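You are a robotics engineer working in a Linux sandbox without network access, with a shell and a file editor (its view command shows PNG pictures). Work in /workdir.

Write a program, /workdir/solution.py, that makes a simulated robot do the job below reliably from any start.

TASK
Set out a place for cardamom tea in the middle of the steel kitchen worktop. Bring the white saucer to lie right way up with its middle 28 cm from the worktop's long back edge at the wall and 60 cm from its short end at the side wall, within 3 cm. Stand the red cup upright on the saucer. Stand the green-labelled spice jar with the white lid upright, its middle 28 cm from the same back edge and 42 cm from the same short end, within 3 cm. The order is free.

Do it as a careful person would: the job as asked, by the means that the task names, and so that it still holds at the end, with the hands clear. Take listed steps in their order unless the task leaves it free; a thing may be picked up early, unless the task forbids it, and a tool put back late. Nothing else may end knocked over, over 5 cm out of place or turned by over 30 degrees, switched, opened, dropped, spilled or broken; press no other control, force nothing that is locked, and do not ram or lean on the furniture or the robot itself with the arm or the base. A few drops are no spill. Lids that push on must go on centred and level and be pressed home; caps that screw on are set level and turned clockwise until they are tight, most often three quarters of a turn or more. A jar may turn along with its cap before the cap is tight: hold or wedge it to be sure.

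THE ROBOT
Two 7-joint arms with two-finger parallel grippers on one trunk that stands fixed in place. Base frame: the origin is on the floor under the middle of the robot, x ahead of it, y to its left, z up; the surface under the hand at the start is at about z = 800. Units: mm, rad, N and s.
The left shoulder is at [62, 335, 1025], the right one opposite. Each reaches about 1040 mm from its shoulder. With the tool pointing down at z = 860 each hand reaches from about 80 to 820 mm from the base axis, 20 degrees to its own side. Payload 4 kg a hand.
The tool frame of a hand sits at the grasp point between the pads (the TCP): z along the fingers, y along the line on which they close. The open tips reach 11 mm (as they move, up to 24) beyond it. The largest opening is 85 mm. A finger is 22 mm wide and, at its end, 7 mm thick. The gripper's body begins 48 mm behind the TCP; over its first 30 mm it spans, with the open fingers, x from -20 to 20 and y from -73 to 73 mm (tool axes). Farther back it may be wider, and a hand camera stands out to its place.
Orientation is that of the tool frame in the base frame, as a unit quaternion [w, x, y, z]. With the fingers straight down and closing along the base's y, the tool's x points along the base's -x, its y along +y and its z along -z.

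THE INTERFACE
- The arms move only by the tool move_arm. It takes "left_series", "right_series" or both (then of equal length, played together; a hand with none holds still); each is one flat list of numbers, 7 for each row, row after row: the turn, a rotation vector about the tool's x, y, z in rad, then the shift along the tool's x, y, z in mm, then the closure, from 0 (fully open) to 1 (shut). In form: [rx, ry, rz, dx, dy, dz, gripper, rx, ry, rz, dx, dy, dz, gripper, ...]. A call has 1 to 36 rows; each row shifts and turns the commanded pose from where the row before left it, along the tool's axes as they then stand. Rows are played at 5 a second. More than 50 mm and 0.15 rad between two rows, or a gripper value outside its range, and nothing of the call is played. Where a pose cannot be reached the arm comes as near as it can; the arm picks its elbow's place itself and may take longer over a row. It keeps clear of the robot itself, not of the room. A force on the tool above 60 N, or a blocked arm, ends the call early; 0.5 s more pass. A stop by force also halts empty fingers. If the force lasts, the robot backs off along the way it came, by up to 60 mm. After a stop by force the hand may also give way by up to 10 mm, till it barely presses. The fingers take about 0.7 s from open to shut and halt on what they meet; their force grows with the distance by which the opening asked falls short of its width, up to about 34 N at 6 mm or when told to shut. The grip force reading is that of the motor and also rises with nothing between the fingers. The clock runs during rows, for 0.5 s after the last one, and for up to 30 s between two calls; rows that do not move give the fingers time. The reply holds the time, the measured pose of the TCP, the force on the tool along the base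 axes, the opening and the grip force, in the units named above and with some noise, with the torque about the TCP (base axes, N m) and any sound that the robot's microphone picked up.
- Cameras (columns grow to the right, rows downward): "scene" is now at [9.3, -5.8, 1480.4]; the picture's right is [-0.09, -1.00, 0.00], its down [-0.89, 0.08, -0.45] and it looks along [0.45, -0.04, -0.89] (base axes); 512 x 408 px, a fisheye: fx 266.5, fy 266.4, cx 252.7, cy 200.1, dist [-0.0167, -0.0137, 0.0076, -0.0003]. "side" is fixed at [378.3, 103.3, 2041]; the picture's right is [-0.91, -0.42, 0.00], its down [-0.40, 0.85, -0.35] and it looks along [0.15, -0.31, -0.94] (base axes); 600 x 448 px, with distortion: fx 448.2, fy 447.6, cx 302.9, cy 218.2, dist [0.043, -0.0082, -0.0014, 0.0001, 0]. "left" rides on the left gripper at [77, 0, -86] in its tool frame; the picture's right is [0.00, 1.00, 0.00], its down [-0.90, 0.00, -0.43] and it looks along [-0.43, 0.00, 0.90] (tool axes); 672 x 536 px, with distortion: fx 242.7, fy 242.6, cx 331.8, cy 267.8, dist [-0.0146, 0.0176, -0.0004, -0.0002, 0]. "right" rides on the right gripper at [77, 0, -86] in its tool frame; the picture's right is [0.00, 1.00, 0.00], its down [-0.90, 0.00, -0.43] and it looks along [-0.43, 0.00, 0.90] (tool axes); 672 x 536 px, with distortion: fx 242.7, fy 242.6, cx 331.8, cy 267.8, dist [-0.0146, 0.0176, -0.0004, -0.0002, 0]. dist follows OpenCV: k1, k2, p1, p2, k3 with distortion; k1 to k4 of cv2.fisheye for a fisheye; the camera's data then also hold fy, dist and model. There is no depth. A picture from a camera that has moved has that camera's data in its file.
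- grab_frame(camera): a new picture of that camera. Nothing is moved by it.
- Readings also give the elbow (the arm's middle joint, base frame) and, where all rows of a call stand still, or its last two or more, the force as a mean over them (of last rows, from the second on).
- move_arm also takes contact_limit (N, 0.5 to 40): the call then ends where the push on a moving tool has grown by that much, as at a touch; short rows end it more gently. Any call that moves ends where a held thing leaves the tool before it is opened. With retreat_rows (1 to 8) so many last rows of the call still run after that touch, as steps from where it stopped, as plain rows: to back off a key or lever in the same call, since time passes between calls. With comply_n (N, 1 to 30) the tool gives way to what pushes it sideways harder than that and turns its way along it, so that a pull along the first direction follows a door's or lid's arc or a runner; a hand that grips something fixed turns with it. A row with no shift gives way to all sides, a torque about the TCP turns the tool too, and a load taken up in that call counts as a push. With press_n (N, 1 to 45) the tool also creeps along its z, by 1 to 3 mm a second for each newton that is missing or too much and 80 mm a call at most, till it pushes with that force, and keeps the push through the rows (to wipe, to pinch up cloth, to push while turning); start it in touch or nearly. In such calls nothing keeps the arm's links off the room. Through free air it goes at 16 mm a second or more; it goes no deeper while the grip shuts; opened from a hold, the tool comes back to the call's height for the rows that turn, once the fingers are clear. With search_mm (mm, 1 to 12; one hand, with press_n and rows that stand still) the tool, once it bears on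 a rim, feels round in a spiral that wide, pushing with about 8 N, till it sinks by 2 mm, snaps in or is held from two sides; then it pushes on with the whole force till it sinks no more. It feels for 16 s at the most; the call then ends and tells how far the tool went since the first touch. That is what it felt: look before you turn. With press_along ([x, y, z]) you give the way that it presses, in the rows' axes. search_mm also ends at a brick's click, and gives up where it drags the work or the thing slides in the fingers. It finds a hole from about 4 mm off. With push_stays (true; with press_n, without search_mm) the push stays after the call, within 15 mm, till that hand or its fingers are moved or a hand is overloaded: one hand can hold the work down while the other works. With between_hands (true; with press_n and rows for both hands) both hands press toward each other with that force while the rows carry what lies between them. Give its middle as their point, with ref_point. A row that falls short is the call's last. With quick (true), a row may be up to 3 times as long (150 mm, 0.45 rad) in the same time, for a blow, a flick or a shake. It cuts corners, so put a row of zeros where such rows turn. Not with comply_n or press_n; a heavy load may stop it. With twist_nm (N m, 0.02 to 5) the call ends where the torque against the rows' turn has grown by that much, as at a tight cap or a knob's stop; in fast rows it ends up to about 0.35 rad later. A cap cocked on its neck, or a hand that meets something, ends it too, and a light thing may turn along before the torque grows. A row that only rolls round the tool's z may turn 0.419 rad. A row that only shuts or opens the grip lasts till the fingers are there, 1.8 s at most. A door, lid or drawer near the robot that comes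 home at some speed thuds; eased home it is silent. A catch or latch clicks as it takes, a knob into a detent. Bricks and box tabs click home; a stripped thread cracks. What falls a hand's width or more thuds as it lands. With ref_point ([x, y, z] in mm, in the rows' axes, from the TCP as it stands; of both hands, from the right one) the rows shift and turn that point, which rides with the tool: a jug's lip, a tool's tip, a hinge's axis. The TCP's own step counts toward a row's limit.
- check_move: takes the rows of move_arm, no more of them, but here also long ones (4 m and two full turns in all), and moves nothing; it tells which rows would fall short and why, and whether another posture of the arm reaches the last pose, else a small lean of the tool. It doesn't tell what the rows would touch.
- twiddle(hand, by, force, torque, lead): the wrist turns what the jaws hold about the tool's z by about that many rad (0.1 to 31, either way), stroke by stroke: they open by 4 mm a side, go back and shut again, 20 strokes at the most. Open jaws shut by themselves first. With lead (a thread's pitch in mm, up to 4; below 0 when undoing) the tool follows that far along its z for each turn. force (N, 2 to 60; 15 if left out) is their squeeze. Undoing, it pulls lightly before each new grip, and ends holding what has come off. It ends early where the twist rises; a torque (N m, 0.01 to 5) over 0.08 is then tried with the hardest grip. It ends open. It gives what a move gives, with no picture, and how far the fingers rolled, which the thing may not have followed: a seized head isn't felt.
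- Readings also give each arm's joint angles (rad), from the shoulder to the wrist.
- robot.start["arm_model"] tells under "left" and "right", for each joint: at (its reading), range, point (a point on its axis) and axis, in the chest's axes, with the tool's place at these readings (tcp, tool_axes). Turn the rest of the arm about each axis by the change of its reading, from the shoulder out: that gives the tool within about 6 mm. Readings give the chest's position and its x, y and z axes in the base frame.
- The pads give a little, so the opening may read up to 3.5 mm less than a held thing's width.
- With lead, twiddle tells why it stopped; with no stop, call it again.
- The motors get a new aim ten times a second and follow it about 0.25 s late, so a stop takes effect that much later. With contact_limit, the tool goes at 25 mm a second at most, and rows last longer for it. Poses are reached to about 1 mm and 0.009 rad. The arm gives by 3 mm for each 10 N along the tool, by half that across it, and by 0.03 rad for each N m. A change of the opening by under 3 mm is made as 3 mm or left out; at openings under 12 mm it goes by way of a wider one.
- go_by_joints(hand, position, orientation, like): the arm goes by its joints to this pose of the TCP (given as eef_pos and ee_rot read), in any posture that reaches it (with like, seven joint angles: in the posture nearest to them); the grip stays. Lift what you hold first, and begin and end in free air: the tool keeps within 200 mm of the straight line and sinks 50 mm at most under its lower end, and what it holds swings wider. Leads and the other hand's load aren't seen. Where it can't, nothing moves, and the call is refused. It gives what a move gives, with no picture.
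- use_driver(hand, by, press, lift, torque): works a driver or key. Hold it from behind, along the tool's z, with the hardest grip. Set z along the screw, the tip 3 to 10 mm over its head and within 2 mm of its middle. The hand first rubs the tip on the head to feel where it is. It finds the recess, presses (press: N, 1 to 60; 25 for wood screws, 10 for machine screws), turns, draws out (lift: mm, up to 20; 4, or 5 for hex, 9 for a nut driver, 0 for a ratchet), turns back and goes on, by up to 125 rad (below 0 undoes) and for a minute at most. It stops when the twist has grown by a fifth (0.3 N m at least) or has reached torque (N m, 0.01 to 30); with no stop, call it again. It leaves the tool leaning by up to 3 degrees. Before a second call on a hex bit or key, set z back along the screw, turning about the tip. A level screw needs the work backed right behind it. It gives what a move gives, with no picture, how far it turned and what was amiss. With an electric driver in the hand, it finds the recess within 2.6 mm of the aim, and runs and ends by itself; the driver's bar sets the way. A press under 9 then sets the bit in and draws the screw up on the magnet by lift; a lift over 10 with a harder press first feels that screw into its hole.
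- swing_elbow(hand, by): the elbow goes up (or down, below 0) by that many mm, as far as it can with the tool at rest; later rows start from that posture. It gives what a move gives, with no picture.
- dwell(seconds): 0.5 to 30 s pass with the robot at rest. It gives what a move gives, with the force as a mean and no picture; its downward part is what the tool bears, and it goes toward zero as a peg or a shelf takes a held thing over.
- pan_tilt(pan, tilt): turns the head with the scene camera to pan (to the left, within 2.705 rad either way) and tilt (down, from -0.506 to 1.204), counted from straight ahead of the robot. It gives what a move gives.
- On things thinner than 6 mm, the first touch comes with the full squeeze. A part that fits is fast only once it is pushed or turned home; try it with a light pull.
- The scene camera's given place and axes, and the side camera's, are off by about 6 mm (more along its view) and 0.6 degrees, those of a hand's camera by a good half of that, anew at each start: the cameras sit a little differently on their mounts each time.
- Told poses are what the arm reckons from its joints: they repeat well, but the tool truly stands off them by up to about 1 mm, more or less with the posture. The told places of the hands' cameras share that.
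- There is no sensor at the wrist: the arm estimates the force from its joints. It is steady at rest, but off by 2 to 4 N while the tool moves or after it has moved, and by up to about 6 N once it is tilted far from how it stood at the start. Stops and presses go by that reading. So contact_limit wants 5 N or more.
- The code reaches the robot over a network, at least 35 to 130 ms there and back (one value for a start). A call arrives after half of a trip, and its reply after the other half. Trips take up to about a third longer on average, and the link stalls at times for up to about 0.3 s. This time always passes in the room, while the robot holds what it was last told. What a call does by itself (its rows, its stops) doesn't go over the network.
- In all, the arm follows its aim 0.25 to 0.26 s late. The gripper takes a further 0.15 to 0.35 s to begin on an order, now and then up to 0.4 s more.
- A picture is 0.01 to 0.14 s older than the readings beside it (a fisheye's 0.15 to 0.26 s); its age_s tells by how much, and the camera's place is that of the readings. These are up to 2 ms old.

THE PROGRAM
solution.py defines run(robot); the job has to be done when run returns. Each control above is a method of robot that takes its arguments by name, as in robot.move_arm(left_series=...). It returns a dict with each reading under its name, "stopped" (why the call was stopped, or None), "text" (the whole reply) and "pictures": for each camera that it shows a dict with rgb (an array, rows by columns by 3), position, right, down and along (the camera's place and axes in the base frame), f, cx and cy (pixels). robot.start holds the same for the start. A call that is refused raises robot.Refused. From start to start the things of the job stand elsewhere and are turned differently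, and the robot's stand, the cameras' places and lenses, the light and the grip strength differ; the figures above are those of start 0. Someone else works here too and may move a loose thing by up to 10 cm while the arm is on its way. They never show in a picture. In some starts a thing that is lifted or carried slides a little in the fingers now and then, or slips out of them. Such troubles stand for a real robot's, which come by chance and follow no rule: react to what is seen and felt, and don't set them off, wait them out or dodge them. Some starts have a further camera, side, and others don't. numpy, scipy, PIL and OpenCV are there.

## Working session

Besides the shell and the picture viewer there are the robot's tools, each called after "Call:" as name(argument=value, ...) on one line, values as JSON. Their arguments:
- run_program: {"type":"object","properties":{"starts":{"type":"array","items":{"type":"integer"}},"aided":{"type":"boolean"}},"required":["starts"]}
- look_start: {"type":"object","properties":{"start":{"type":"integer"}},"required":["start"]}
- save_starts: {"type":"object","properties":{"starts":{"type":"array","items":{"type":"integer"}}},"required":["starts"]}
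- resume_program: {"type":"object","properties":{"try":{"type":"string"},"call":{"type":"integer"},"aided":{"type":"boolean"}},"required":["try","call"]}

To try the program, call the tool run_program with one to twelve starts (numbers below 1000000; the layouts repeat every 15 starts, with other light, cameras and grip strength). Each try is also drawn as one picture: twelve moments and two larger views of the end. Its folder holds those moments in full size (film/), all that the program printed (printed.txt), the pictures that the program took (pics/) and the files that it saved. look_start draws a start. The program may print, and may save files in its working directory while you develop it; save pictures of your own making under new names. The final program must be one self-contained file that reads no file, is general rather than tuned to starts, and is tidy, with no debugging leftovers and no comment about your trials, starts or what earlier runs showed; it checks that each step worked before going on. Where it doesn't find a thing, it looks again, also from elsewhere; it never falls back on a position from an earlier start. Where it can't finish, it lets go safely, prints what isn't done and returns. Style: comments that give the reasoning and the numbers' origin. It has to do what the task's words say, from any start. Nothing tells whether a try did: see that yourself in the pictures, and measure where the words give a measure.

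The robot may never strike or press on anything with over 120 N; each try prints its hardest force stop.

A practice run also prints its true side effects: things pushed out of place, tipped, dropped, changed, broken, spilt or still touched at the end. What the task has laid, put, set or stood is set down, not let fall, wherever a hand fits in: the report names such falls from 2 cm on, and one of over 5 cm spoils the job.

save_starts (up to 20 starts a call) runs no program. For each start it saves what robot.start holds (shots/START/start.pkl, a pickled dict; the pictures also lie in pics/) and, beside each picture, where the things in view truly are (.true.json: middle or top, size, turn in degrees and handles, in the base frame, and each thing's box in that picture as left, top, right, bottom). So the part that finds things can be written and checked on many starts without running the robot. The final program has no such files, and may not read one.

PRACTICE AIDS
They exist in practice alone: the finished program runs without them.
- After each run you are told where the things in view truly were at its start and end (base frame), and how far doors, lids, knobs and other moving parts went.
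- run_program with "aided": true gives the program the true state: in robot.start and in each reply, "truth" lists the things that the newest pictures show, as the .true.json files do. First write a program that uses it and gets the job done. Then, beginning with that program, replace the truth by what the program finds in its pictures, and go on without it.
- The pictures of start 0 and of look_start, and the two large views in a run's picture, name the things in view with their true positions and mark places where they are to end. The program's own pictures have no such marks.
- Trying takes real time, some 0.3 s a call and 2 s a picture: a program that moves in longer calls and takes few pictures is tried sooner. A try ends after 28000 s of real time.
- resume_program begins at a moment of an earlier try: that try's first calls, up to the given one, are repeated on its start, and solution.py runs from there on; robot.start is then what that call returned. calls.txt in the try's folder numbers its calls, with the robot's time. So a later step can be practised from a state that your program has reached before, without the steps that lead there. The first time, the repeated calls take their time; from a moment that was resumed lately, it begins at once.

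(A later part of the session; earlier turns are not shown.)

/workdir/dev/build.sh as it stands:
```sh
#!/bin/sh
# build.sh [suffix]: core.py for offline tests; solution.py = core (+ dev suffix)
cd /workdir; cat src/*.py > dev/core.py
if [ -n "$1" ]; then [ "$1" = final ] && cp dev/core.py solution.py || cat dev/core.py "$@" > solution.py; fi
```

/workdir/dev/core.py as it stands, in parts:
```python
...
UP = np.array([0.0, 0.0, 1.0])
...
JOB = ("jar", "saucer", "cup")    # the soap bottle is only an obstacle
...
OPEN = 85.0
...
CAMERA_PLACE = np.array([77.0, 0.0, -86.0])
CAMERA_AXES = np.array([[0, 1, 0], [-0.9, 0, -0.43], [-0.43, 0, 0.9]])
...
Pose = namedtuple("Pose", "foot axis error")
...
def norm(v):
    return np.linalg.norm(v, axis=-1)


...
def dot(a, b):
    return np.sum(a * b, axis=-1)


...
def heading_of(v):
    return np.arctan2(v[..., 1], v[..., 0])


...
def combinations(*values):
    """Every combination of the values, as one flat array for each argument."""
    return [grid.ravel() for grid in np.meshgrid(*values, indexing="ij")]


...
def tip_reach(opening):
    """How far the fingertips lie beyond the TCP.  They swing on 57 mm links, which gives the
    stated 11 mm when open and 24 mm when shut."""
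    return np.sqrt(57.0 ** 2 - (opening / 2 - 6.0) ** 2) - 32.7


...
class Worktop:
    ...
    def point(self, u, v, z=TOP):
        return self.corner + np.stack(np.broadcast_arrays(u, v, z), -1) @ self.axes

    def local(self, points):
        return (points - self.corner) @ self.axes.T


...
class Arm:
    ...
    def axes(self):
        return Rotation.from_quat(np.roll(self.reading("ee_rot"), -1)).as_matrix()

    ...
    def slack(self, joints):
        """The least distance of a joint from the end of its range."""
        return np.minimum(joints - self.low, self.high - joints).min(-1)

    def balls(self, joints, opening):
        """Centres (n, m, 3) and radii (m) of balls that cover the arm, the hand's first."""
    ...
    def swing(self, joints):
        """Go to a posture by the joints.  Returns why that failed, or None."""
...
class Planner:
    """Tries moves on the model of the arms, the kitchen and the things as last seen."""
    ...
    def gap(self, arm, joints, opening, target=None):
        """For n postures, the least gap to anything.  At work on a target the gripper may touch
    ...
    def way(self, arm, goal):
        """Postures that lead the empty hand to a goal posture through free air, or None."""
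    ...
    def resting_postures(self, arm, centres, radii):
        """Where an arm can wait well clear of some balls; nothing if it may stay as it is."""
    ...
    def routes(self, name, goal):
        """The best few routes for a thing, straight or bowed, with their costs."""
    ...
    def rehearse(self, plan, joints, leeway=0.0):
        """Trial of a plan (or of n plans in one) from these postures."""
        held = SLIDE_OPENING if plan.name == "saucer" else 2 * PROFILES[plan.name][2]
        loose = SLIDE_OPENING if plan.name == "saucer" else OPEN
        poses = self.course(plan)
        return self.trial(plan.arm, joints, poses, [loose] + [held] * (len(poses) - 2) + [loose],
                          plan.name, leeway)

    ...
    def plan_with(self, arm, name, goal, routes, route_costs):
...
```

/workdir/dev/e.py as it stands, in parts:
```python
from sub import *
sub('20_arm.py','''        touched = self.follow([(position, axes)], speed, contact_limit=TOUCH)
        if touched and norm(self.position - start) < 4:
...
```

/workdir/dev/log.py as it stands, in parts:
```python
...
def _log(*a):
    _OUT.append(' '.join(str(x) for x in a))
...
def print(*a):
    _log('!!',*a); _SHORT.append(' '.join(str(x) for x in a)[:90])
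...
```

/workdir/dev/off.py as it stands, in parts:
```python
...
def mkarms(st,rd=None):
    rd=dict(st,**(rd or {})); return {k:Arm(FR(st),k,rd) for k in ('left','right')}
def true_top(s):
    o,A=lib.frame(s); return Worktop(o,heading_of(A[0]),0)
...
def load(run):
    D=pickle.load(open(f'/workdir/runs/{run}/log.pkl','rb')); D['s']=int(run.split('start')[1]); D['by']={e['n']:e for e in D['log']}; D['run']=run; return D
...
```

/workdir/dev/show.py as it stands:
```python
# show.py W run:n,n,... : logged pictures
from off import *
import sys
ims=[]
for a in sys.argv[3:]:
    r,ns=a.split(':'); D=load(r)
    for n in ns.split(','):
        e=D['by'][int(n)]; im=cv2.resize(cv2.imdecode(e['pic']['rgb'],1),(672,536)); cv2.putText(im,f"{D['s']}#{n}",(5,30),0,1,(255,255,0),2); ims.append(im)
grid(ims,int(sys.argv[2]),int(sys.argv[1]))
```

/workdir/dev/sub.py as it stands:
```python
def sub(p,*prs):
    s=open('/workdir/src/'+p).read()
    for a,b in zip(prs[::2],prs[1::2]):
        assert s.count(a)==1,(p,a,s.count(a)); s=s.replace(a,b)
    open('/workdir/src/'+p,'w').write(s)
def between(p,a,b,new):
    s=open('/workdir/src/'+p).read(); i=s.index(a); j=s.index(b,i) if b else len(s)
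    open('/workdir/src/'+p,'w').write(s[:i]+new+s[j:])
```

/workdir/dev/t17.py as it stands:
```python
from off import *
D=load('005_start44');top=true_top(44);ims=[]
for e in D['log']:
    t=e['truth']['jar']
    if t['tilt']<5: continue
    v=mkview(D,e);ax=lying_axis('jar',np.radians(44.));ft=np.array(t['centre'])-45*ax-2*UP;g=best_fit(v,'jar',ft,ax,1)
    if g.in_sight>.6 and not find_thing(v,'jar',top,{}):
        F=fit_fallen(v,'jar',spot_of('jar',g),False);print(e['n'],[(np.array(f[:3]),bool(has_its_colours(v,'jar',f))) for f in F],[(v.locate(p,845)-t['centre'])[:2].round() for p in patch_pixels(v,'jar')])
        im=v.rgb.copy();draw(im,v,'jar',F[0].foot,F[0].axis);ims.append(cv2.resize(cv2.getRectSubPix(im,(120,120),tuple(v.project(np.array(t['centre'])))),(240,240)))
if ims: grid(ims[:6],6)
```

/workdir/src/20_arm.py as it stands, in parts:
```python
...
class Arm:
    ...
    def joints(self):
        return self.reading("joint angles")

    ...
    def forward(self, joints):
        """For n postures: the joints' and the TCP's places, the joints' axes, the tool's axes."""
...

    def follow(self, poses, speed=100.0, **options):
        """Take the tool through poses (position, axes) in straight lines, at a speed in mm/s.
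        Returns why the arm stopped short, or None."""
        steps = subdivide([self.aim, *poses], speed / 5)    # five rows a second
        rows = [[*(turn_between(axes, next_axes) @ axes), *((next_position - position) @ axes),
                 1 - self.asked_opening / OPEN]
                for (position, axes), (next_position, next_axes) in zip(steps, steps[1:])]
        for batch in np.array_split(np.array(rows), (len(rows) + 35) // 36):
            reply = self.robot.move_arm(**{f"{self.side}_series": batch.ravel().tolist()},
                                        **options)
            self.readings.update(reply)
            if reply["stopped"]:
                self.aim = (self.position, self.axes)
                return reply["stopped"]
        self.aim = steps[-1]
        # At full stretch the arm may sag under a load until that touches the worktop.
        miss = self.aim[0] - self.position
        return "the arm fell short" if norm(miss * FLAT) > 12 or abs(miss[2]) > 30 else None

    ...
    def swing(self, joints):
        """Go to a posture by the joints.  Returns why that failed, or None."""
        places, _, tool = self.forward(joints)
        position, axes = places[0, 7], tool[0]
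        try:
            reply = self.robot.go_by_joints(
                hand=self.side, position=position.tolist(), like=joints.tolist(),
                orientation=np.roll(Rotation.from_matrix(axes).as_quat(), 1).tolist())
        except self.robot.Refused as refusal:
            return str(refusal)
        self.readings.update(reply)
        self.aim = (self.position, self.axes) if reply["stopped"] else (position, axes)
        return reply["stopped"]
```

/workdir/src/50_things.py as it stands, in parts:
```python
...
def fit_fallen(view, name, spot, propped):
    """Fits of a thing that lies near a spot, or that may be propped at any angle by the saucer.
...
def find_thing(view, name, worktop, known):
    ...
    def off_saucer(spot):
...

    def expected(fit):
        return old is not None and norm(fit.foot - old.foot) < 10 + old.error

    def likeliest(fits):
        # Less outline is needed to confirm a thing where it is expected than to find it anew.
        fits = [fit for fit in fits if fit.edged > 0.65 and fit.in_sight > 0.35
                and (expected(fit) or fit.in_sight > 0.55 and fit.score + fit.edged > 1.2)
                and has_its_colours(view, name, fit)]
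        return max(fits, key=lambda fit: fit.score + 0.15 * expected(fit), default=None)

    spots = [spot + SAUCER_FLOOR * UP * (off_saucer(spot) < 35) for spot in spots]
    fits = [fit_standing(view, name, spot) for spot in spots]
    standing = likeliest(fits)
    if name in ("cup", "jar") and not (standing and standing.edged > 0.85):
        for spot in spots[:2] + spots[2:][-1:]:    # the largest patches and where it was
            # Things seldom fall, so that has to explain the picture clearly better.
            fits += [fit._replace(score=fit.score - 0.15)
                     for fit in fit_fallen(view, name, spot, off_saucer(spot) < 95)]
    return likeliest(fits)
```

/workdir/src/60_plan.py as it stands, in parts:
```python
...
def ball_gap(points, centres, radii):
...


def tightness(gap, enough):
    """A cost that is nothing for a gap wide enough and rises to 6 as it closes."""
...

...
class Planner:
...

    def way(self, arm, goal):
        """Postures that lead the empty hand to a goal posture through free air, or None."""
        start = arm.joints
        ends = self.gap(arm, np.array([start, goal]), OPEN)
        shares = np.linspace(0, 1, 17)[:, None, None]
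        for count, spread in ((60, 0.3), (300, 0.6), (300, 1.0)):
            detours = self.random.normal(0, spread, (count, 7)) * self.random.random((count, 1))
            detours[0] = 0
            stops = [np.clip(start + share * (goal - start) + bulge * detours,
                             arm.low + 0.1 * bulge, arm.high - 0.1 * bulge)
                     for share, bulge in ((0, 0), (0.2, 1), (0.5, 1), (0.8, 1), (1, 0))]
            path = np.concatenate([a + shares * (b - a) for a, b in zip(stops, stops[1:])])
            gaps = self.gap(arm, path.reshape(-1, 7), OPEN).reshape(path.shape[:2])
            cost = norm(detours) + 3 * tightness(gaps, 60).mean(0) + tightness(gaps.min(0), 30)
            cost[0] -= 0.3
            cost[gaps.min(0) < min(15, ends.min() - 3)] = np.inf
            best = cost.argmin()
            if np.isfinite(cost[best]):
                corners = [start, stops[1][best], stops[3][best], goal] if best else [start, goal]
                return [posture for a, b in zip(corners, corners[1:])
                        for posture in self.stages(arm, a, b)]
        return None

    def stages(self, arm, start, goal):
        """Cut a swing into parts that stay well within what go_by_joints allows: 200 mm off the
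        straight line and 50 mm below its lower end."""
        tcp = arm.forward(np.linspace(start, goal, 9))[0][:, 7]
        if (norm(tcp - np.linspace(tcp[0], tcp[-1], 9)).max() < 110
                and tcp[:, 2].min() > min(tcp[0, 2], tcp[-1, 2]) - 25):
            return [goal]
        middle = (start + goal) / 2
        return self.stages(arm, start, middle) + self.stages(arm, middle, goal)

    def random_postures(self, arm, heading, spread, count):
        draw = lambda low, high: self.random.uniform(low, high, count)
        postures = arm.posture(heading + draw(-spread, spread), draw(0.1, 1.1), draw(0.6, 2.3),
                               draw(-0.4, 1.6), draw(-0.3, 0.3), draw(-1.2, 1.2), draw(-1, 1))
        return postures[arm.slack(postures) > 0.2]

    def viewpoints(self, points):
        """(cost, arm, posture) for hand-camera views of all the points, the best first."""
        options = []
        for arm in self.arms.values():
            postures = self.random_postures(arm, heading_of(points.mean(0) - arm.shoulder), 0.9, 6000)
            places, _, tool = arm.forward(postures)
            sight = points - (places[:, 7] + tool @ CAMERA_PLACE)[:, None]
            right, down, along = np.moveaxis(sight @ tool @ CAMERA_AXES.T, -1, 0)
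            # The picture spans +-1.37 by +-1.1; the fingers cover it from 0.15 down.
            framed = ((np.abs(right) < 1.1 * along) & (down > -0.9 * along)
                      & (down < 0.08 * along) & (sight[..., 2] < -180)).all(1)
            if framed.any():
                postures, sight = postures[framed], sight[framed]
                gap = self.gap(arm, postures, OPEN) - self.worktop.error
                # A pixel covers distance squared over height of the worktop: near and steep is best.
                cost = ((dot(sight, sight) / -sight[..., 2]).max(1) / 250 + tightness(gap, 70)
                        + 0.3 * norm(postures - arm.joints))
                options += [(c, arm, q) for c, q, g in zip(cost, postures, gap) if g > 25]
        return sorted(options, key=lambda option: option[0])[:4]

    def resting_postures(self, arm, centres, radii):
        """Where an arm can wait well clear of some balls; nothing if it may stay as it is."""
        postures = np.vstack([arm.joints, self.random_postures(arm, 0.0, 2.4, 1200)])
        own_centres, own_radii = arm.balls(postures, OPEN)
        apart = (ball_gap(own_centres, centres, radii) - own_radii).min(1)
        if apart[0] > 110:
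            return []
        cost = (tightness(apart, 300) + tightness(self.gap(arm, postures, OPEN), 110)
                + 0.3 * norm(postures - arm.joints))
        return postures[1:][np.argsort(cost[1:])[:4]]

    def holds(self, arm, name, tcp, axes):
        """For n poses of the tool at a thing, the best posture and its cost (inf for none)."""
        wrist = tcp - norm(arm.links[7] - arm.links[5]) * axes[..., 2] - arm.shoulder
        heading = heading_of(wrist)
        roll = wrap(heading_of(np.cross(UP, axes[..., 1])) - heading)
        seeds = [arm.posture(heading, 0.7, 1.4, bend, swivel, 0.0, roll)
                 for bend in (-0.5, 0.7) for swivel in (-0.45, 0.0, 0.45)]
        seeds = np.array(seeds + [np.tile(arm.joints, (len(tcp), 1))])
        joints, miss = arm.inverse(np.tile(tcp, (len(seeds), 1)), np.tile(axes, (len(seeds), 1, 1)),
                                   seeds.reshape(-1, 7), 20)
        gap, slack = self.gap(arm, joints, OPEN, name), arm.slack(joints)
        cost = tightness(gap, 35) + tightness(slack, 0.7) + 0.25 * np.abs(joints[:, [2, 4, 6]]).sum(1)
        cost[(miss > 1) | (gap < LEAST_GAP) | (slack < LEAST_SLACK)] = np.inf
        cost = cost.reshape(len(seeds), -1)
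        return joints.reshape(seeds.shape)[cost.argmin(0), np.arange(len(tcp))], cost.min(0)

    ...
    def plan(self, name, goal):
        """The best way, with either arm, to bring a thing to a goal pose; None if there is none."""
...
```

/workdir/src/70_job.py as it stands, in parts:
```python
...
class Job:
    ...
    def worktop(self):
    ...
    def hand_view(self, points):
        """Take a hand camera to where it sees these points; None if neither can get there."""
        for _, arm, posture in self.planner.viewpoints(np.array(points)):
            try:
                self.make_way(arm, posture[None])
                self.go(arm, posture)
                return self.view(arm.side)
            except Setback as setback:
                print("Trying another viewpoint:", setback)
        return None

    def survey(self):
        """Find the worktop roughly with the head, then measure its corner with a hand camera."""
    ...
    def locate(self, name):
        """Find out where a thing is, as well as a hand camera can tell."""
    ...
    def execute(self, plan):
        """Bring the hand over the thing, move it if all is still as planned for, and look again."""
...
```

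```bash
cd /workdir/dev && cat > t18.py <<'E'
from off import *
def scene(run,n,over={}):
    D=load(run);e=D['by'][n];rd=dict(e['rd'])
    for side,m in over.items(): rd.update({k:v for k,v in D['by'][m]['rd'].items() if k.startswith(side)})
    A=mkarms(D['start'],rd);P=Planner(A,true_top(D['s']),{k:Pose(*v) for k,v in e['things'].items()});return D,A,P
if __name__=='__main__':
    D,A,P=scene('007_start36',58,{'right':64});g=np.array(D['by'][64]['rd']['left_joint angles']);a=A['left']
    print(a.joints,g,P.gap(a,np.array([a.joints,g]),OPEN));print(P.gap(a,np.linspace(a.joints,g,15),OPEN))
    t=time.time();print([len(P.way(a,g) or []) for i in range(12)],time.time()-t)
    D,A,P=scene('007_start44',60);a=A['left'];r=A['right'];q=np.array([D['by'][n]['rd']['right_joint angles'] for n in(63,68,72,74,78)])
    c,rr=r.balls(q,OPEN);print(a.joints,P.gap(a,a.joints,OPEN))
    for i in range(4):
        t=time.time();ps=P.resting_postures(a,c.reshape(-1,3),np.tile(rr,len(c)));print([len(P.way(a,g) or []) for g in ps],P.gap(a,ps,OPEN),time.time()-t)
E
./build.sh; python t18.py
```

```text
[-1.99  0.15 -0.2   1.67  0.16  0.92  0.78] [ 0.53  0.38  0.71  1.88  0.12  0.54 -0.73] [111.56  11.9 ]
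[111.56  72.09  36.96   9.66  -4.16 -19.13 -45.52 -61.39 -67.14 -64.03 -60.01 -54.91 -47.9  -23.19  11.9 ]
[3, 3, 3, 3, 3, 3, 3, 3, 3, 3, 3, 4] 26.847428798675537
[ 0.48  0.93  0.33  0.78  0.12  1.09 -0.84] [63.03]
[2, 6, 5, 0] [134.99 133.23 128.67 157.64] 10.299681425094604
[3, 3, 0, 0] [ 90.64 135.38 114.14 191.45] 10.164586305618286
[3, 2, 0, 1] [112.24  97.09 102.95 140.98] 5.399127006530762
[1, 3, 3, 3] [121.78 111.71 123.53 132.19] 1.7480871677398682
```

```bash
cd /workdir/dev && python - <<'E'
from sub import *
between('60_plan.py','    def way(self, arm, goal):','    def stages(self','''    def swing_costs(self, arm, starts, ends):
        """The costs of n swings by the joints; inf for those that come too near anything."""
        starts, ends = np.broadcast_arrays(starts, ends)
        lengths = norm(ends - starts)
        counts = (lengths / 0.06).astype(int) + 5    # in steps no longer than the hand is thick
        path = np.concatenate([np.linspace(*swing) for swing in zip(starts, ends, counts)])
        gaps = np.split(self.gap(arm, path, OPEN), np.cumsum(counts)[:-1])
        # A swing may begin or end in a tight place, but gets hardly any tighter on the way.
        clear = [gap.min() > min(15, gap[0] - 3, gap[-1] - 3) for gap in gaps]
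        tight = np.array([tightness(gap, 60).mean() for gap in gaps])
        return np.where(clear, 0.3 * (lengths > 0) + lengths * (1 + 3 * tight), np.inf)

    def way(self, arm, goal):
        """Postures that lead the empty hand to a goal posture through free air, or None.  The way
        has up to two corners, drawn at random and ever more widely round the direct swing."""
        start = arm.joints
        for count, spread in ((100, 0.5), (200, 0.9), (400, 1.5)):
            share, size = self.random.random((2, count, 1))
            stops = start + share * (goal - start) + size * self.random.normal(0, spread, (count, 7))
            stops = stops[(arm.slack(stops) > 0.1) & (self.gap(arm, stops, OPEN) > 25)]
            stops = np.vstack([start, goal, stops])
            out, home = self.swing_costs(arm, start, stops), self.swing_costs(arm, stops, goal)
            first, second = combinations(np.argsort(out + norm(goal - stops))[:12],
                                         np.argsort(home + norm(start - stops))[:12])
            cost = out[first] + self.swing_costs(arm, stops[first], stops[second]) + home[second]
            best = cost.argmin()
            if np.isfinite(cost[best]):
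                corners = [start, stops[first[best]], stops[second[best]], goal]
                return [posture for a, b in zip(corners, corners[1:]) if (a != b).any()
                        for posture in self.stages(arm, a, b)]
        return None

''')
sub('50_things.py','''        return max(fits, key=lambda fit: fit.score + 0.15 * expected(fit), default=None)
''','''        # Things seldom move or fall, so that has to explain the picture clearly better.
        return max(fits, default=None,
                   key=lambda fit: fit.score + 0.15 * expected(fit) + 0.15 * (fit.axis[2] == 1))
''','''            # Things seldom fall, so that has to explain the picture clearly better.
            fits += [fit._replace(score=fit.score - 0.15)
                     for fit in fit_fallen(view, name, spot, off_saucer(spot) < 95)]
''','''            fits += fit_fallen(view, name, spot, off_saucer(spot) < 95)
''')
E
./build.sh; python t18.py; python t17.py
```

```text
[-1.99  0.15 -0.2   1.67  0.16  0.92  0.78] [ 0.53  0.38  0.71  1.88  0.12  0.54 -0.73] [111.56  11.9 ]
[111.56  72.09  36.96   9.66  -4.16 -19.13 -45.52 -61.39 -67.14 -64.03 -60.01 -54.91 -47.9  -23.19  11.9 ]
[3, 4, 4, 4, 4, 3, 4, 4, 3, 4, 6, 3] 19.338845252990723
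[ 0.48  0.93  0.33  0.78  0.12  1.09 -0.84] [63.03]
[2, 0, 0, 0] [134.99 133.23 128.67 157.64] 9.141297817230225
[2, 2, 2, 2] [100.36 106.1  138.38 110.86] 1.897623062133789
[2, 2, 2, 2] [112.24 111.45  97.09 100.93] 2.083014965057373
[2, 2, 2, 0] [123.09 122.48 116.31 116.81] 4.495029926300049
86 [(array([0.58, 0.75, 0.8 ]), False), (array([0.56, 0.75, 0.81]), True)] [array([-47.,  12.])]
```

```bash
cd /workdir/dev && python - <<'E'
from sub import *
sub('20_arm.py','''    def follow(self, poses, speed=100.0, **options):
''','''    def command(self, control, **arguments):
        """Give the robot an order.  Returns why it was refused or stopped, or None."""
        try:
            reply = control(**arguments)
        except self.robot.Refused as refusal:
            reply = {"stopped": str(refusal)}
        self.readings.update(reply)
        if reply["stopped"]:
            self.aim = (self.position, self.axes)
        return reply["stopped"]

    def follow(self, poses, speed=100.0, **options):
''','''            reply = self.robot.move_arm(**{f"{self.side}_series": batch.ravel().tolist()},
                                        **options)
            self.readings.update(reply)
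            if reply["stopped"]:
                self.aim = (self.position, self.axes)
                return reply["stopped"]
''','''            options[f"{self.side}_series"] = batch.ravel().tolist()
            stopped = self.command(self.robot.move_arm, **options)
            if stopped:
                return stopped
''')
between('20_arm.py','''        position, axes = places[0, 7], tool[0]
''',None,'''        self.aim = position, axes = places[0, 7], tool[0]
        return self.command(self.robot.go_by_joints, hand=self.side, like=joints.tolist(),
                            position=position.tolist(),
                            orientation=np.roll(Rotation.from_matrix(axes).as_quat(), 1).tolist())


''')
between('60_plan.py','    def random_postures','    def holds(','''    def random_postures(self, arm, heading, spread, count):
        """Easy, elbow-up postures that point within some spread of a heading."""
        postures = arm.posture(*self.random.uniform(
            (heading - spread, 0.1, 0.6, -0.4, -0.3, -1.2, -1.0),
            (heading + spread, 1.1, 2.3, 1.6, 0.3, 1.2, 1.0), (count, 7)).T)
        return postures[arm.slack(postures) > 0.2]

    def shortlist(self, arm, postures, costs):
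        """(cost, posture) for the four best postures, counting also how hard each is to get to."""
        distances = norm(postures - arm.joints)
        best = np.argsort(costs + 0.3 * distances)[:25]
        swings = self.swing_costs(arm, arm.joints, postures[best])
        costs = costs[best] + 0.3 * np.minimum(swings, distances[best] + 4)    # or by a detour
        return [(costs[i], postures[best[i]]) for i in np.argsort(costs)[:4] if costs[i] < np.inf]

    def viewpoints(self, points):
        """(cost, posture, arm) for hand-camera views of all the points, the best first."""
        options = []
        for arm in self.arms.values():
            heading = heading_of(points.mean(0) - arm.shoulder)
            postures = self.random_postures(arm, heading, 0.9, 6000)
            places, _, tool = arm.forward(postures)
            sight = points - (places[:, 7] + tool @ CAMERA_PLACE)[:, None]
            right, down, along = np.moveaxis(sight @ tool @ CAMERA_AXES.T, -1, 0)
            # The picture spans +-1.37 by +-1.1; the fingers cover it from 0.15 down.
            framed = ((np.abs(right) < 1.1 * along) & (down > -0.9 * along)
                      & (down < 0.08 * along) & (sight[..., 2] < -180)).all(1)
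            if framed.any():
                postures, sight = postures[framed], sight[framed]
                gap = self.gap(arm, postures, OPEN) - self.worktop.error
                # A pixel's footprint is as distance squared over height: near and steep is best.
                costs = (dot(sight, sight) / -sight[..., 2]).max(1) / 250 + tightness(gap, 70)
                costs[gap < 25] = np.inf
                options += [(*option, arm) for option in self.shortlist(arm, postures, costs)]
        return sorted(options, key=lambda option: option[0])[:4]

    def resting_postures(self, arm, centres, radii):
        """Where an arm can wait well clear of some balls; nothing if it may stay as it is."""
        postures = np.vstack([arm.joints, self.random_postures(arm, 0.0, 2.4, 1200)])
        own_centres, own_radii = arm.balls(postures, OPEN)
        apart = (ball_gap(own_centres, centres, radii) - own_radii).min(1)
        if apart[0] > 110:
            return []
        costs = tightness(apart, 300) + tightness(self.gap(arm, postures, OPEN), 110)
        return [posture for _, posture in self.shortlist(arm, postures[1:], costs[1:])]

''')
sub('70_job.py','for _, arm, posture in self.planner.viewpoints','for _, posture, arm in self.planner.viewpoints')
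E
cat > slidetest.py <<'E'

def _work(self):
    global SLIDE_OPENING
    self.survey()
    for n in JOB: self.locate(n)
    rg=np.random.default_rng(1)
    for i in range(12):
        SLIDE_OPENING=(22.,22.,44.,44.)[i%4]
        self.locate('saucer')
        for k in range(8):
            uv=(rg.uniform(620,720),rg.uniform(200,330)) if i%2==0 else (rg.uniform(930,1000),rg.uniform(200,430))
            p=self.planner.plan('saucer',Pose(self.worktop.point(*uv),UP,0.))
            if p: break
        _log('OPENING',SLIDE_OPENING)
        try: self.execute(p)
        except Setback as s: print('!',SLIDE_OPENING,s)
Job.work=_work
E
./build.sh dev/log.py dev/slidetest.py; python t18.py
```

```text
[-1.99  0.15 -0.2   1.67  0.16  0.92  0.78] [ 0.53  0.38  0.71  1.88  0.12  0.54 -0.73] [111.56  11.9 ]
[111.56  72.09  36.96   9.66  -4.16 -19.13 -45.52 -61.39 -67.14 -64.03 -60.01 -54.91 -47.9  -23.19  11.9 ]
[3, 4, 4, 4, 4, 3, 4, 4, 3, 4, 6, 3] 19.578633785247803
[ 0.48  0.93  0.33  0.78  0.12  1.09 -0.84] [63.03]
[2, 1, 0, 0] [112.88 101.88 118.97 149.81] 6.473730087280273
[1, 1, 2, 2] [118.13 118.24 119.47 118.75] 1.8945634365081787
[1, 2, 1, 2] [114.21 115.9  107.16 120.32] 2.0439717769622803
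[2, 2, 2, 2] [111.22  94.32 114.12 100.18] 1.9040899276733398
```

Call:
run_program(starts=[36,44], aided=true)

```text
start 36: the program ran to its end; ended at 321 s after 154 calls; force stops 0; side effects: none; picture: runs/008_start36/film.png
truly, at the start (base frame, mm): saucer middle [590.0, 457.0, 808.0], turned -44.0 degrees; kitchen counter top [870.0, 163.0, 800.0], turned -45.0 degrees; cup middle [752.0, 81.0, 845.0], turned 136.0 degrees; cardamom jar middle [940.0, -180.0, 845.0], turned -19.0 degrees; dish cloth middle [483.0, 446.0, 1373.0], its own corners [[396.0, 509.0, 1374.0], [546.0, 366.0, 1397.0], [565.0, 370.0, 1276.0], [412.0, 526.0, 1276.0]], 18% lying open
truly, at the end (base frame, mm): saucer middle [471.0, 355.0, 808.0], turned -42.0 degrees; kitchen counter top [870.0, 163.0, 800.0], turned -45.0 degrees; cup middle [752.0, 81.0, 845.0], turned 136.0 degrees; cardamom jar middle [940.0, -180.0, 845.0], turned -19.0 degrees; dish cloth middle [483.0, 446.0, 1373.0], its own corners [[396.0, 509.0, 1374.0], [546.0, 366.0, 1397.0], [565.0, 370.0, 1276.0], [412.0, 526.0, 1276.0]], 18% lying open
truly, parts that move: left pantry door turns from 0 (shut) to 105 (open) degrees: 0 at the start, 0 to 0 on the way, 0 at the end; left tall wall cupboard door turns from 0 (shut) to 105 (open) degrees: 0 at the start, 0 to 0 on the way, 0 at the end; right tall wall cupboard door turns from 0 (shut) to 105 (open) degrees: 0 at the start, 0 to 0 on the way, 0 at the end
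! 22.0 no free way for the left arm
! 44.0 no free way for the left arm
! 22.0 no free way for the left arm
! 44.0 no free way for the left arm
Not done: the jar is not in its place.
Not done: the saucer is not in its place.
Not done: the cup is not in its place.
END saucer 392 jar 244 cup 392 tilt [0, 0, 0] F 8

start 44: the program ran to its end; ended at 444 s after 215 calls; force stops 0; side effects: none; picture: runs/008_start44/film.png
truly, at the start (base frame, mm): saucer middle [473.0, 416.0, 808.0], turned 152.0 degrees; kitchen counter top [870.0, 163.0, 800.0], turned -45.0 degrees; cup middle [635.0, 239.0, 845.0], turned 153.0 degrees; cardamom jar middle [950.0, -200.0, 845.0], turned -17.0 degrees; dish cloth middle [483.0, 446.0, 1373.0], its own corners [[396.0, 509.0, 1374.0], [546.0, 366.0, 1397.0], [564.0, 370.0, 1276.0], [412.0, 527.0, 1276.0]], 18% lying open; intercom handset middle [663.0, 677.0, 1120.0], turned -45.0 degrees
truly, at the end (base frame, mm): saucer middle [460.0, 351.0, 808.0], turned 119.0 degrees; kitchen counter top [870.0, 163.0, 800.0], turned -45.0 degrees; cup middle [462.0, 246.0, 845.0], turned -164.0 degrees; cardamom jar middle [950.0, -200.0, 845.0], turned -17.0 degrees; dish cloth middle [483.0, 446.0, 1373.0], its own corners [[396.0, 509.0, 1374.0], [546.0, 366.0, 1397.0], [564.0, 370.0, 1276.0], [412.0, 526.0, 1276.0]], 18% lying open
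truly, parts that move: left pantry door turns from 0 (shut) to 105 (open) degrees: 0 at the start, 0 to 0 on the way, 0 at the end; kitchen tap lever turns from 0 (shut) to 55 (open) degrees: -0 at the start, -0 to -0 on the way, -0 at the end; left tall wall cupboard door turns from 0 (shut) to 105 (open) degrees: 0 at the start, 0 to 0 on the way, 0 at the end
! 44.0 the arm's way with the saucer is no longer clear
! 44.0 the fingertips did not come down on the saucer's floor
! 44.0 the fingertips did not come down on the saucer's floor
Not done: the jar is not in its place.
Not done: the saucer is not in its place.
Not done: the cup is not in its place.
END saucer 401 jar 264 cup 105 tilt [0, 0, 0] F 7
```

```bash
cd /workdir && for s in 36 44; do echo == $s; grep "OPENING\|PLAN\|!!\|stopped" runs/008_start$s/trace.txt | cut -c1-140; done; cat > dev/t19.py <<'E'
from off import *
import sys
for r in sys.argv[1:]:
    D=load(r);o={}
    for e in D['log']:
        if e['by']=='slide':
            a=mkarms(D['start'],e['rd'])[e['cam']];t=e['truth']['saucer']
            tip=a.position+tip_reach(a.opening)*a.axes[:,2]-11*a.axes[:,0]
            o.setdefault(round(a.opening/2)*2,[]).append((int(norm((tip-t['centre'])[:2])),t['tilt'],round(e['rd'][e['cam']+'_contact_force'][2])))
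    print(r,o)
E
cd dev; python t19.py 008_start36 008_start44
```

```text
== 36
OPENING 22.0
PLAN saucer right c3.5 (-77, 50)->(-122, 50) from[953.9 269.5 800. ] via[[861, 287], [764, 306]] to[671.2 323.6 800. ] ax1.0->1.0
23 move right t 53.8 [583.1, 447.1, 827.9] F [-1.3, -1.0, 1.9] w 22.0 0.1  stopped in row 13 (right hand): the force on the tool changed by 
OPENING 22.0
PLAN saucer right c3.2 (-122, 50)->(-77, 50) from[672.1 324.4 800. ] via[[761, 355], [852, 387]] to[940.1 418.2 800. ] ax1.0->1.0
39 move right t 84.1 [736.9, 212.7, 827.8] F [-2.1, -0.8, 0.3] w 22.0 0.1  stopped in row 13 (right hand): the force on the tool changed by 
OPENING 44.0
PLAN saucer right c3.9 (-77, 50)->(-107, 50) from[939.7 418.7 800. ] via[[845, 365], [746, 309]] to[651.2 255.  800. ] ax1.0->1.0
57 move right t 115.8 [487.6, 333.6, 826.5] F [-0.2, 0.8, 1.6] w 44.4 0.1  stopped in row 13 (right hand): the force on the tool changed by 
OPENING 44.0
PLAN saucer right c3.5 (-107, 50)->(-77, 50) from[651.5 258.5 800. ] via[[763, 270], [877, 282]] to[987.9 294.1 800. ] ax1.0->1.0
!! ! 44.0 the fingertips did not come down on the saucer's floor
OPENING 22.0
PLAN saucer left c1.4 (-137, 40)->(-122, 40) from[651.2 263.4 800. ] via[[659, 244], [667, 223]] to[675.  203.6 800. ] ax1.0->1.0
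!! ! 22.0 no free way for the left arm
OPENING 22.0
PLAN saucer right c3.8 (-107, 50)->(-77, 50) from[651.2 263.4 800. ] via[[761, 283], [873, 304]] to[982.7 323.8 800. ] ax1.0->1.0
86 move right t 178.0 [796.6, 237.5, 828.0] F [-1.8, -0.9, -0.4] w 22.4 0.4  stopped in row 13 (right hand): the force on the tool changed b
OPENING 44.0
PLAN saucer left c4.8 (-17, 40)->(-137, 40) from[981.6 324.6 800. ] via[[873, 317], [761, 310]] to[653.  302.5 800. ] ax1.0->1.0
!! ! 44.0 no free way for the left arm
OPENING 44.0
PLAN saucer right c1.0 (-77, 50)->(-77, 50) from[981.6 324.6 800. ] via[[972, 318], [961, 311]] to[951.2 304.3 800. ] ax1.0->1.0
105 move right t 223.2 [527.2, 430.5, 826.6] F [-1.5, -0.8, 1.9] w 44.0 0.4  stopped in row 13 (right hand): the force on the tool changed b
OPENING 22.0
PLAN saucer left c3.9 (-62, 30)->(-107, 30) from[950.8 307.8 800. ] via[[846, 290], [738, 271]] to[633.4 252.4 800. ] ax1.0->1.0
!! ! 22.0 no free way for the left arm
OPENING 22.0
PLAN saucer right c1.7 (-77, 50)->(-77, 50) from[950.8 307.8 800. ] via[[949, 292], [946, 276]] to[944.2 260.3 800. ] ax1.0->1.0
124 move right t 266.5 [558.9, 417.8, 828.1] F [-0.8, 0.2, 1.4] w 21.6 0.2  stopped in row 13 (right hand): the force on the tool changed by
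OPENING 44.0
PLAN saucer left c3.4 (-62, 40)->(-92, 40) from[943.2 262.9 800. ] via[[861, 254], [777, 245]] to[695.  236.5 800. ] ax1.0->1.0
!! ! 44.0 no free way for the left arm
OPENING 44.0
PLAN saucer right c2.7 (-77, 50)->(-77, 50) from[943.2 262.9 800. ] via[[950, 317], [957, 372]] to[964.  425.6 800. ] ax1.0->1.0
143 move right t 309.0 [597.5, 445.0, 826.6] F [-1.4, -0.5, 1.2] w 44.4 0.3  stopped in row 13 (right hand): the force on the tool changed b
!! Not done: the jar is not in its place.
!! Not done: the saucer is not in its place.
!! Not done: the cup is not in its place.
!! END saucer 392 jar 244 cup 392 tilt [0, 0, 0] F 8
== 44
OPENING 22.0
PLAN saucer left c8.5 (-33, 50)->(-138, 10) from[1002.9  374.   800. ] via[[855, 230], [689, 205]] to[671.2 323.6 800. ] ax1.0->1.0
26 move left t 59.2 [475.2, 405.4, 827.8] F [1.5, -1.7, 3.1] w 22.4 0.1  stopped in row 12 (left hand): the force on the tool changed by as 
OPENING 22.0
PLAN saucer left c10.2 (-108, 10)->(-18, 30) from[672.4 321.9 800. ] via[[713, 209], [847, 257]] to[940.1 418.2 800. ] ax1.0->1.0
44 move left t 99.5 [744.8, 222.3, 829.5] F [0.4, -0.6, 2.8] w 21.7 0.8  stopped in row 13 (left hand): the force on the tool changed by as 
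OPENING 44.0
PLAN saucer left c4.5 (-33, 30)->(-93, 30) from[939.5 418.8 800. ] via[[904, 260], [806, 205]] to[651.2 255.  800. ] ax1.0->1.0
!! ! 44.0 the arm's way with the saucer is no longer clear
OPENING 44.0
PLAN saucer left c13.7 (-93, 10)->(-63, 30) from[939.1 418.2 800. ] via[[955, 377], [972, 335]] to[987.9 294.1 800. ] ax1.0->1.0
65 move left t 144.9 [489.9, 344.8, 827.5] F [0.7, -0.6, 2.0] w 44.1 0.1  stopped in row 13 (left hand): the force on the tool changed by as
OPENING 22.0
PLAN saucer left c3.5 (-48, 40)->(-108, 40) from[987.3 292.6 800. ] via[[884, 263], [778, 233]] to[675.  203.6 800. ] ax1.0->1.0
84 move left t 176.0 [536.3, 454.8, 829.3] F [0.8, -4.1, 3.6] w 22.4 0.0  stopped in row 12 (left hand): the force on the tool changed by as
OPENING 22.0
PLAN saucer left c3.5 (-108, 30)->(-48, 30) from[675.2 203.2 800. ] via[[777, 243], [881, 284]] to[982.7 323.8 800. ] ax1.0->1.0
102 move left t 210.1 [819.5, 302.9, 830.5] F [1.8, -0.3, 0.4] w 22.4 0.0  stopped in row 13 (left hand): the force on the tool changed by a
OPENING 44.0
PLAN saucer right c3.5 (-63, 40)->(-93, 40) from[982.9 322.9 800. ] via[[874, 316], [762, 309]] to[653.  302.5 800. ] ax1.0->1.0
!! ! 44.0 the fingertips did not come down on the saucer's floor
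OPENING 44.0
PLAN saucer right c1.1 (-78, 40)->(-78, 40) from[982.8 328.3 800. ] via[[972, 320], [962, 312]] to[951.2 304.3 800. ] ax1.0->1.0
!! ! 44.0 the fingertips did not come down on the saucer's floor
OPENING 22.0
PLAN saucer left c4.0 (-48, 30)->(-108, 30) from[981.9 332.2 800. ] via[[867, 306], [748, 279]] to[633.4 252.4 800. ] ax1.0->1.0
148 move left t 318.7 [516.3, 429.4, 830.3] F [0.9, -2.2, 2.8] w 22.8 0.1  stopped in row 12 (left hand): the force on the tool changed by a
OPENING 22.0
PLAN saucer right c3.2 (-93, 50)->(-78, 50) from[635.3 250.7 800. ] via[[737, 254], [842, 257]] to[944.2 260.3 800. ] ax1.0->1.0
167 move right t 358.3 [804.6, 235.4, 827.6] F [0.0, -1.0, 2.7] w 21.7 0.1  stopped in row 13 (right hand): the force on the tool changed by
OPENING 44.0
PLAN saucer left c3.1 (-48, 40)->(-93, 40) from[942.9 263.3 800. ] via[[861, 254], [777, 245]] to[695.  236.5 800. ] ax1.0->1.0
186 move left t 395.8 [591.5, 447.6, 827.7] F [-0.3, -1.8, 0.8] w 44.5 0.0  stopped in row 13 (left hand): the force on the tool changed by 
OPENING 44.0
PLAN saucer left c7.2 (-93, 20)->(-63, 10) from[695.  235.9 800. ] via[[818, 249], [910, 314]] to[964.  425.6 800. ] ax1.0->1.0
204 move left t 428.2 [787.1, 297.2, 828.2] F [0.9, -0.9, 1.3] w 44.1 0.0  stopped in row 13 (left hand): the force on the tool changed by a
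!! Not done: the jar is not in its place.
!! Not done: the saucer is not in its place.
!! Not done: the cup is not in its place.
!! END saucer 401 jar 264 cup 105 tilt [0, 0, 0] F 7
008_start36 {22: [(2, 0, 2), (2, 0, 2), (2, 0, 2), (7, 0, 2), (7, 0, 4), (8, 0, 3), (8, 0, 3), (2, 0, 1), (2, 0, 3), (2, 0, 3), (0, 0, 2), (0, 0, 2), (0, 0, 2)], 44: [(10, 0, 3), (10, 0, 3), (11, 0, 2), (10, 0, 2), (1, 0, 2), (1, 0, 3), (1, 0, 3), (2, 0, 2), (3, 0, 2), (3, 0, 2), (3, 0, 2)]}
008_start44 {22: [(11, 0, 3), (9, 0, 2), (5, 0, 2), (5, 0, 3), (16, 0, 2), (17, 0, 2), (18, 0, 3), (18, 0, 4), (21, 0, 4), (21, 0, 4), (21, 0, 4), (21, 0, 4), (14, 0, 4), (14, 0, 3), (15, 0, 3), (15, 0, 4), (19, 0, 2), (21, 0, 4), (21, 0, 2), (20, 0, 2), (4, 0, 1), (4, 0, 4), (4, 0, 4)], 44: [(10, 0, 4), (10, 0, 6), (12, 0, 5), (11, 0, 2), (3, 0, 2), (3, 0, 3), (3, 0, 3), (4, 0, 3), (0, 0, 4), (6, 0, 3), (8, 0, 6), (8, 0, 7)]}
```

```bash
cd /workdir && grep -o "^[0-9]* pic [a-z]* [a-z_]*\|cup:\[[^]]*\]t[0-9]*" runs/008_start44/trace.txt | paste -sd' ' | sed 's/ \([0-9]* pic\)/\n\1/g' | awk '{k=$5$6$7; if(k!=p && k!="")print; if(k!="")p=k}'; grep -n "left" runs/008_start36/trace.txt | grep "go_b\|move" | cut -c1-120; awk '/^66 /,/^77 /' runs/008_start36/trace.txt | cut -c1-130
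```

```text
2 pic scene head_view cup:[635.0, 239.0, 845.0]t0
41 pic left confirm cup:[629.0, 333.0, 845.0]t0
48 pic left slide cup:[595.0, 326.0, 845.0]t0
50 pic left slide cup:[474.0, 247.0, 845.0]t0
52 pic left slide cup:[462.0, 246.0, 845.0]t0
11:9 go_b left t 19.9 [305.4, 414.9, 1089.6] F [-0.1, -0.1, -2.2] w 85.2 0.0 dq 0.18 
12:10 go_b left t 21.6 [189.0, 531.5, 1116.6] F [0.0, 1.1, -2.1] w 85.2 0.1 dq 0.08 
13:11 go_b left t 26.5 [-124.7, 626.4, 925.7] F [0.6, -0.3, 0.5] w 85.2 0.0 dq 0.06 
14:12 go_b left t 28.7 [-262.5, 565.4, 909.4] F [-1.3, -1.0, -0.2] w 85.2 0.0 dq 0.03 
66 move right t 129.9 [762.6, 214.1, 958.0] F [-1.5, -0.7, -0.1] w 44.4 0.0  
67 move right t 131.2 [762.5, 214.3, 958.3] F [-1.3, -0.6, -0.4] w 84.8 0.1  
68 pic right execute saucer:[810.0, 247.0, 808.0]t0 cup:[752.0, 81.0, 845.0]t0 jar:[940.0, -180.0, 845.0]t0
   look right saucer* e4 d[-1.  -0.7  0. ] bottle* e6 d[1.6 2.2 0. ]
OPENING 44.0
PLAN saucer right c3.5 (-107, 50)->(-77, 50) from[651.5 258.5 800. ] via[[763, 270], [877, 282]] to[987.9 294.1 800. ] ax1.0->1.0
69 go_b right t 137.1 [752.3, 218.0, 959.2] F [-1.4, -1.6, -0.1] w 84.8 0.2 dq 0.02 
70 pic right confirm saucer:[810.0, 247.0, 808.0]t0 cup:[752.0, 81.0, 845.0]t0 jar:[940.0, -180.0, 845.0]t0
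   look right saucer* e4 d[-0.7 -0.7  0. ] bottle* e6 d[2.  2.6 0. ]
71 move right t 139.2 [768.6, 226.2, 915.1] F [-1.1, -1.1, -0.6] w 84.8 0.0  
72 pic right confirm saucer:[810.0, 247.0, 808.0]t0 cup:[752.0, 81.0, 845.0]t0 jar:[940.0, -180.0, 845.0]t0
   look right saucer* e3 d[-0.7 -0.7  0. ] bottle* e6 d[2.3 2.9 0. ]
73 move right t 141.6 [768.4, 226.1, 914.9] F [-1.1, -1.1, -0.5] w 44.0 0.2  
74 move right t 143.6 [800.6, 242.3, 848.6] F [-1.6, -1.5, -0.3] w 44.0 0.1  
75 move right t 146.7 [800.5, 242.5, 826.5] F [-4.8, -2.5, 5.3] w 44.0 0.5  
76 move right t 148.9 [748.7, 216.4, 958.3] F [-0.7, -0.7, -0.5] w 44.0 0.2  
77 move right t 150.7 [749.1, 216.5, 958.7] F [-1.1, -1.3, -0.4] w 85.2 0.1  
```

```bash
cd /workdir && awk '/^35 /,/^58 /' runs/008_start44/trace.txt | sed 's/saucer:.*cup:/cup:/; s/ jar:.*//' | cut -c1-130; cd dev; python show.py 336 4 008_start44:39,41,46,48
```

```text
35 move left t 80.6 [734.1, 214.2, 979.0] F [-0.8, 0.2, 0.1] w 22.4 0.0  
36 move left t 82.3 [734.3, 214.2, 979.0] F [-0.8, 0.2, 0.3] w 85.1 0.1  
37 pic left execute cup:[635.0, 239.0, 845.0]t0
   look left bottle* e7 d[2.6 1.6 0. ] saucer* e4 d[ 1.9 -0.7  0. ] cup* e5 d[ 3.3 -0.4  0. ]
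OPENING 22.0
PLAN saucer left c10.2 (-108, 10)->(-18, 30) from[672.4 321.9 800. ] via[[713, 209], [847, 257]] to[940.1 418.2 800. ] ax1.0->1.0
38 go_b left t 89.2 [735.0, 216.7, 979.3] F [2.2, -0.6, 0.6] w 85.1 0.1 dq 0.03 
39 pic left confirm cup:[635.0, 239.0, 845.0]t0
   look left saucer* e4 d[1.5 0.6 0. ] cup* e6 d[2.9 0.9 0. ]
40 move left t 91.5 [738.3, 220.7, 914.6] F [0.9, -0.5, 0.3] w 85.1 0.1  
41 pic left confirm cup:[629.0, 333.0, 845.0]t0
   look left saucer* e3 d[1.7 0.1 0. ]
42 move left t 94.4 [738.3, 220.5, 914.9] F [1.2, -0.6, 0.2] w 21.7 0.1  
43 move left t 96.2 [745.0, 223.0, 851.3] F [0.4, -0.7, 0.7] w 21.7 0.1  
44 move left t 99.5 [744.8, 222.3, 829.5] F [0.4, -0.6, 2.8] w 21.7 0.8  stopped in row 13 (left hand): the force on the tool chan
45 move left t 103.1 [793.1, 330.5, 830.9] F [0.6, -1.8, 2.5] w 21.7 0.2  
46 pic left slide cup:[629.0, 333.0, 845.0]t0
   look left saucer* e6 d[0.6 1.4 0. ]
47 move left t 108.0 [665.0, 390.8, 831.3] F [2.3, -2.3, 2.0] w 21.7 0.7  
48 pic left slide cup:[595.0, 326.0, 845.0]t0
   look left saucer* e6 d[-0.2  1.3  0. ]
49 move left t 113.7 [482.7, 341.1, 830.3] F [1.2, -2.0, 3.2] w 21.7 0.0  
50 pic left slide cup:[474.0, 247.0, 845.0]t0
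   look left saucer* e6 d[-1.3  0.9  0. ]
51 move left t 115.7 [468.6, 346.0, 830.1] F [4.4, -3.2, 4.2] w 21.7 0.1  
52 pic left slide cup:[462.0, 246.0, 845.0]t0
   look left saucer* e6 d[-1.7  0.1  0. ]
53 move left t 118.5 [482.3, 316.3, 972.1] F [1.0, -2.3, -0.2] w 21.7 0.0  
54 move left t 120.2 [483.1, 316.0, 972.3] F [0.8, -1.8, 2.4] w 85.1 0.0  
55 pic left execute cup:[462.0, 246.0, 845.0]t0
   look left saucer* e4 d[-1.1  0.5  0. ]
OPENING 44.0
PLAN saucer left c4.5 (-33, 30)->(-93, 30) from[939.5 418.8 800. ] via[[904, 260], [806, 205]] to[651.2 255.  800. ] ax1.0->1.0
56 go_b left t 127.2 [489.6, 305.7, 971.7] F [1.9, -2.6, 0.5] w 85.1 0.1 dq 0.02 
57 pic left confirm cup:[462.0, 246.0, 845.0]t0
   look left saucer* e4 d[-0.3  0.7  0. ] cup* e6 d[0.1 2.6 0. ]
!! ! 44.0 the arm's way with the saucer is no longer clear
OPENING 44.0
PLAN saucer left c13.7 (-93, 10)->(-63, 30) from[939.1 418.2 800. ] via[[955, 377], [972, 335]] to[987.9 294.1 800. ] ax1.0->1.0
58 go_b left t 133.9 [552.7, 285.3, 978.4] F [1.6, -1.4, 0.0] w 85.1 0.1 dq 0.03 
```

View /workdir/pics/o.png

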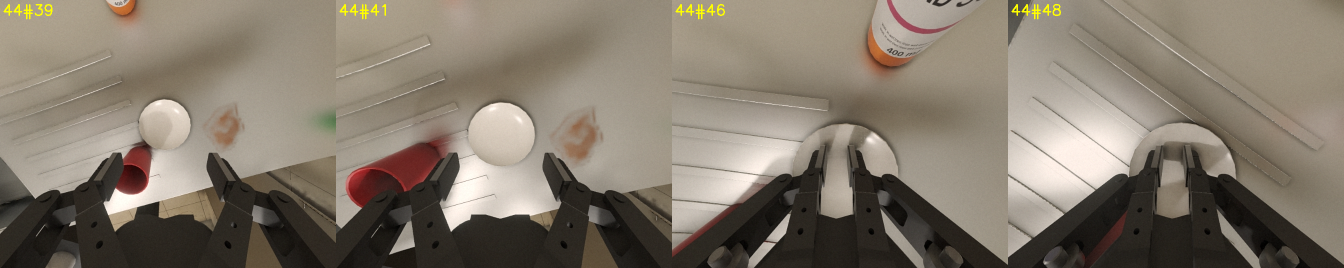

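```bash
cd /workdir/dev && cat > t20.py <<'E'
from t18 import *
D,A,P=scene('008_start36',78);a=A['left']
P.arms={'left':A['left'],'right':A['right']}
g=P.plan_with(a,'saucer',Pose(P.worktop.point(675,203),UP,0),*P.routes('saucer',Pose(P.worktop.point(675,203),UP,0)))
q=g.joints;print(a.joints,q,P.gap(a,np.array([a.joints,q]),OPEN));print(P.gap(a,np.linspace(a.joints,q,15),OPEN))
r=A['right'];c,rr=a.balls(P.rehearse(g,q[None])[1][0],OPEN);ps=P.resting_postures(r,c.reshape(-1,3),np.tile(rr,len(c)));print(len(ps),P.worktop.local(a.shoulder),a.low,a.high)
if len(ps): r.readings['right_joint angles']=ps[0]
t=time.time();print([len(P.way(a,q) or []) for i in range(4)],time.time()-t)
E
python t20.py
```

```text
[-2.12  0.74  0.15  1.48  0.33  1.48  0.81] [ 0.33  0.72  0.23  1.18  0.06  0.76 -0.42] [126.38 -63.6 ]
[ 126.38   46.57   10.76  -18.65  -24.53  -59.05 -112.97 -100.73 -126.31 -101.9   -80.96  -56.86  -58.2   -17.81  -63.6 ]
4 [1246.01  723.75 1024.8 ] [-3.05 -2.2  -3.05  0.03 -3.05 -2.04 -3.05] [3.05 2.2  3.05 2.53 3.05 2.04 3.05]
[0, 0, 0, 0] 11.862345457077026
```

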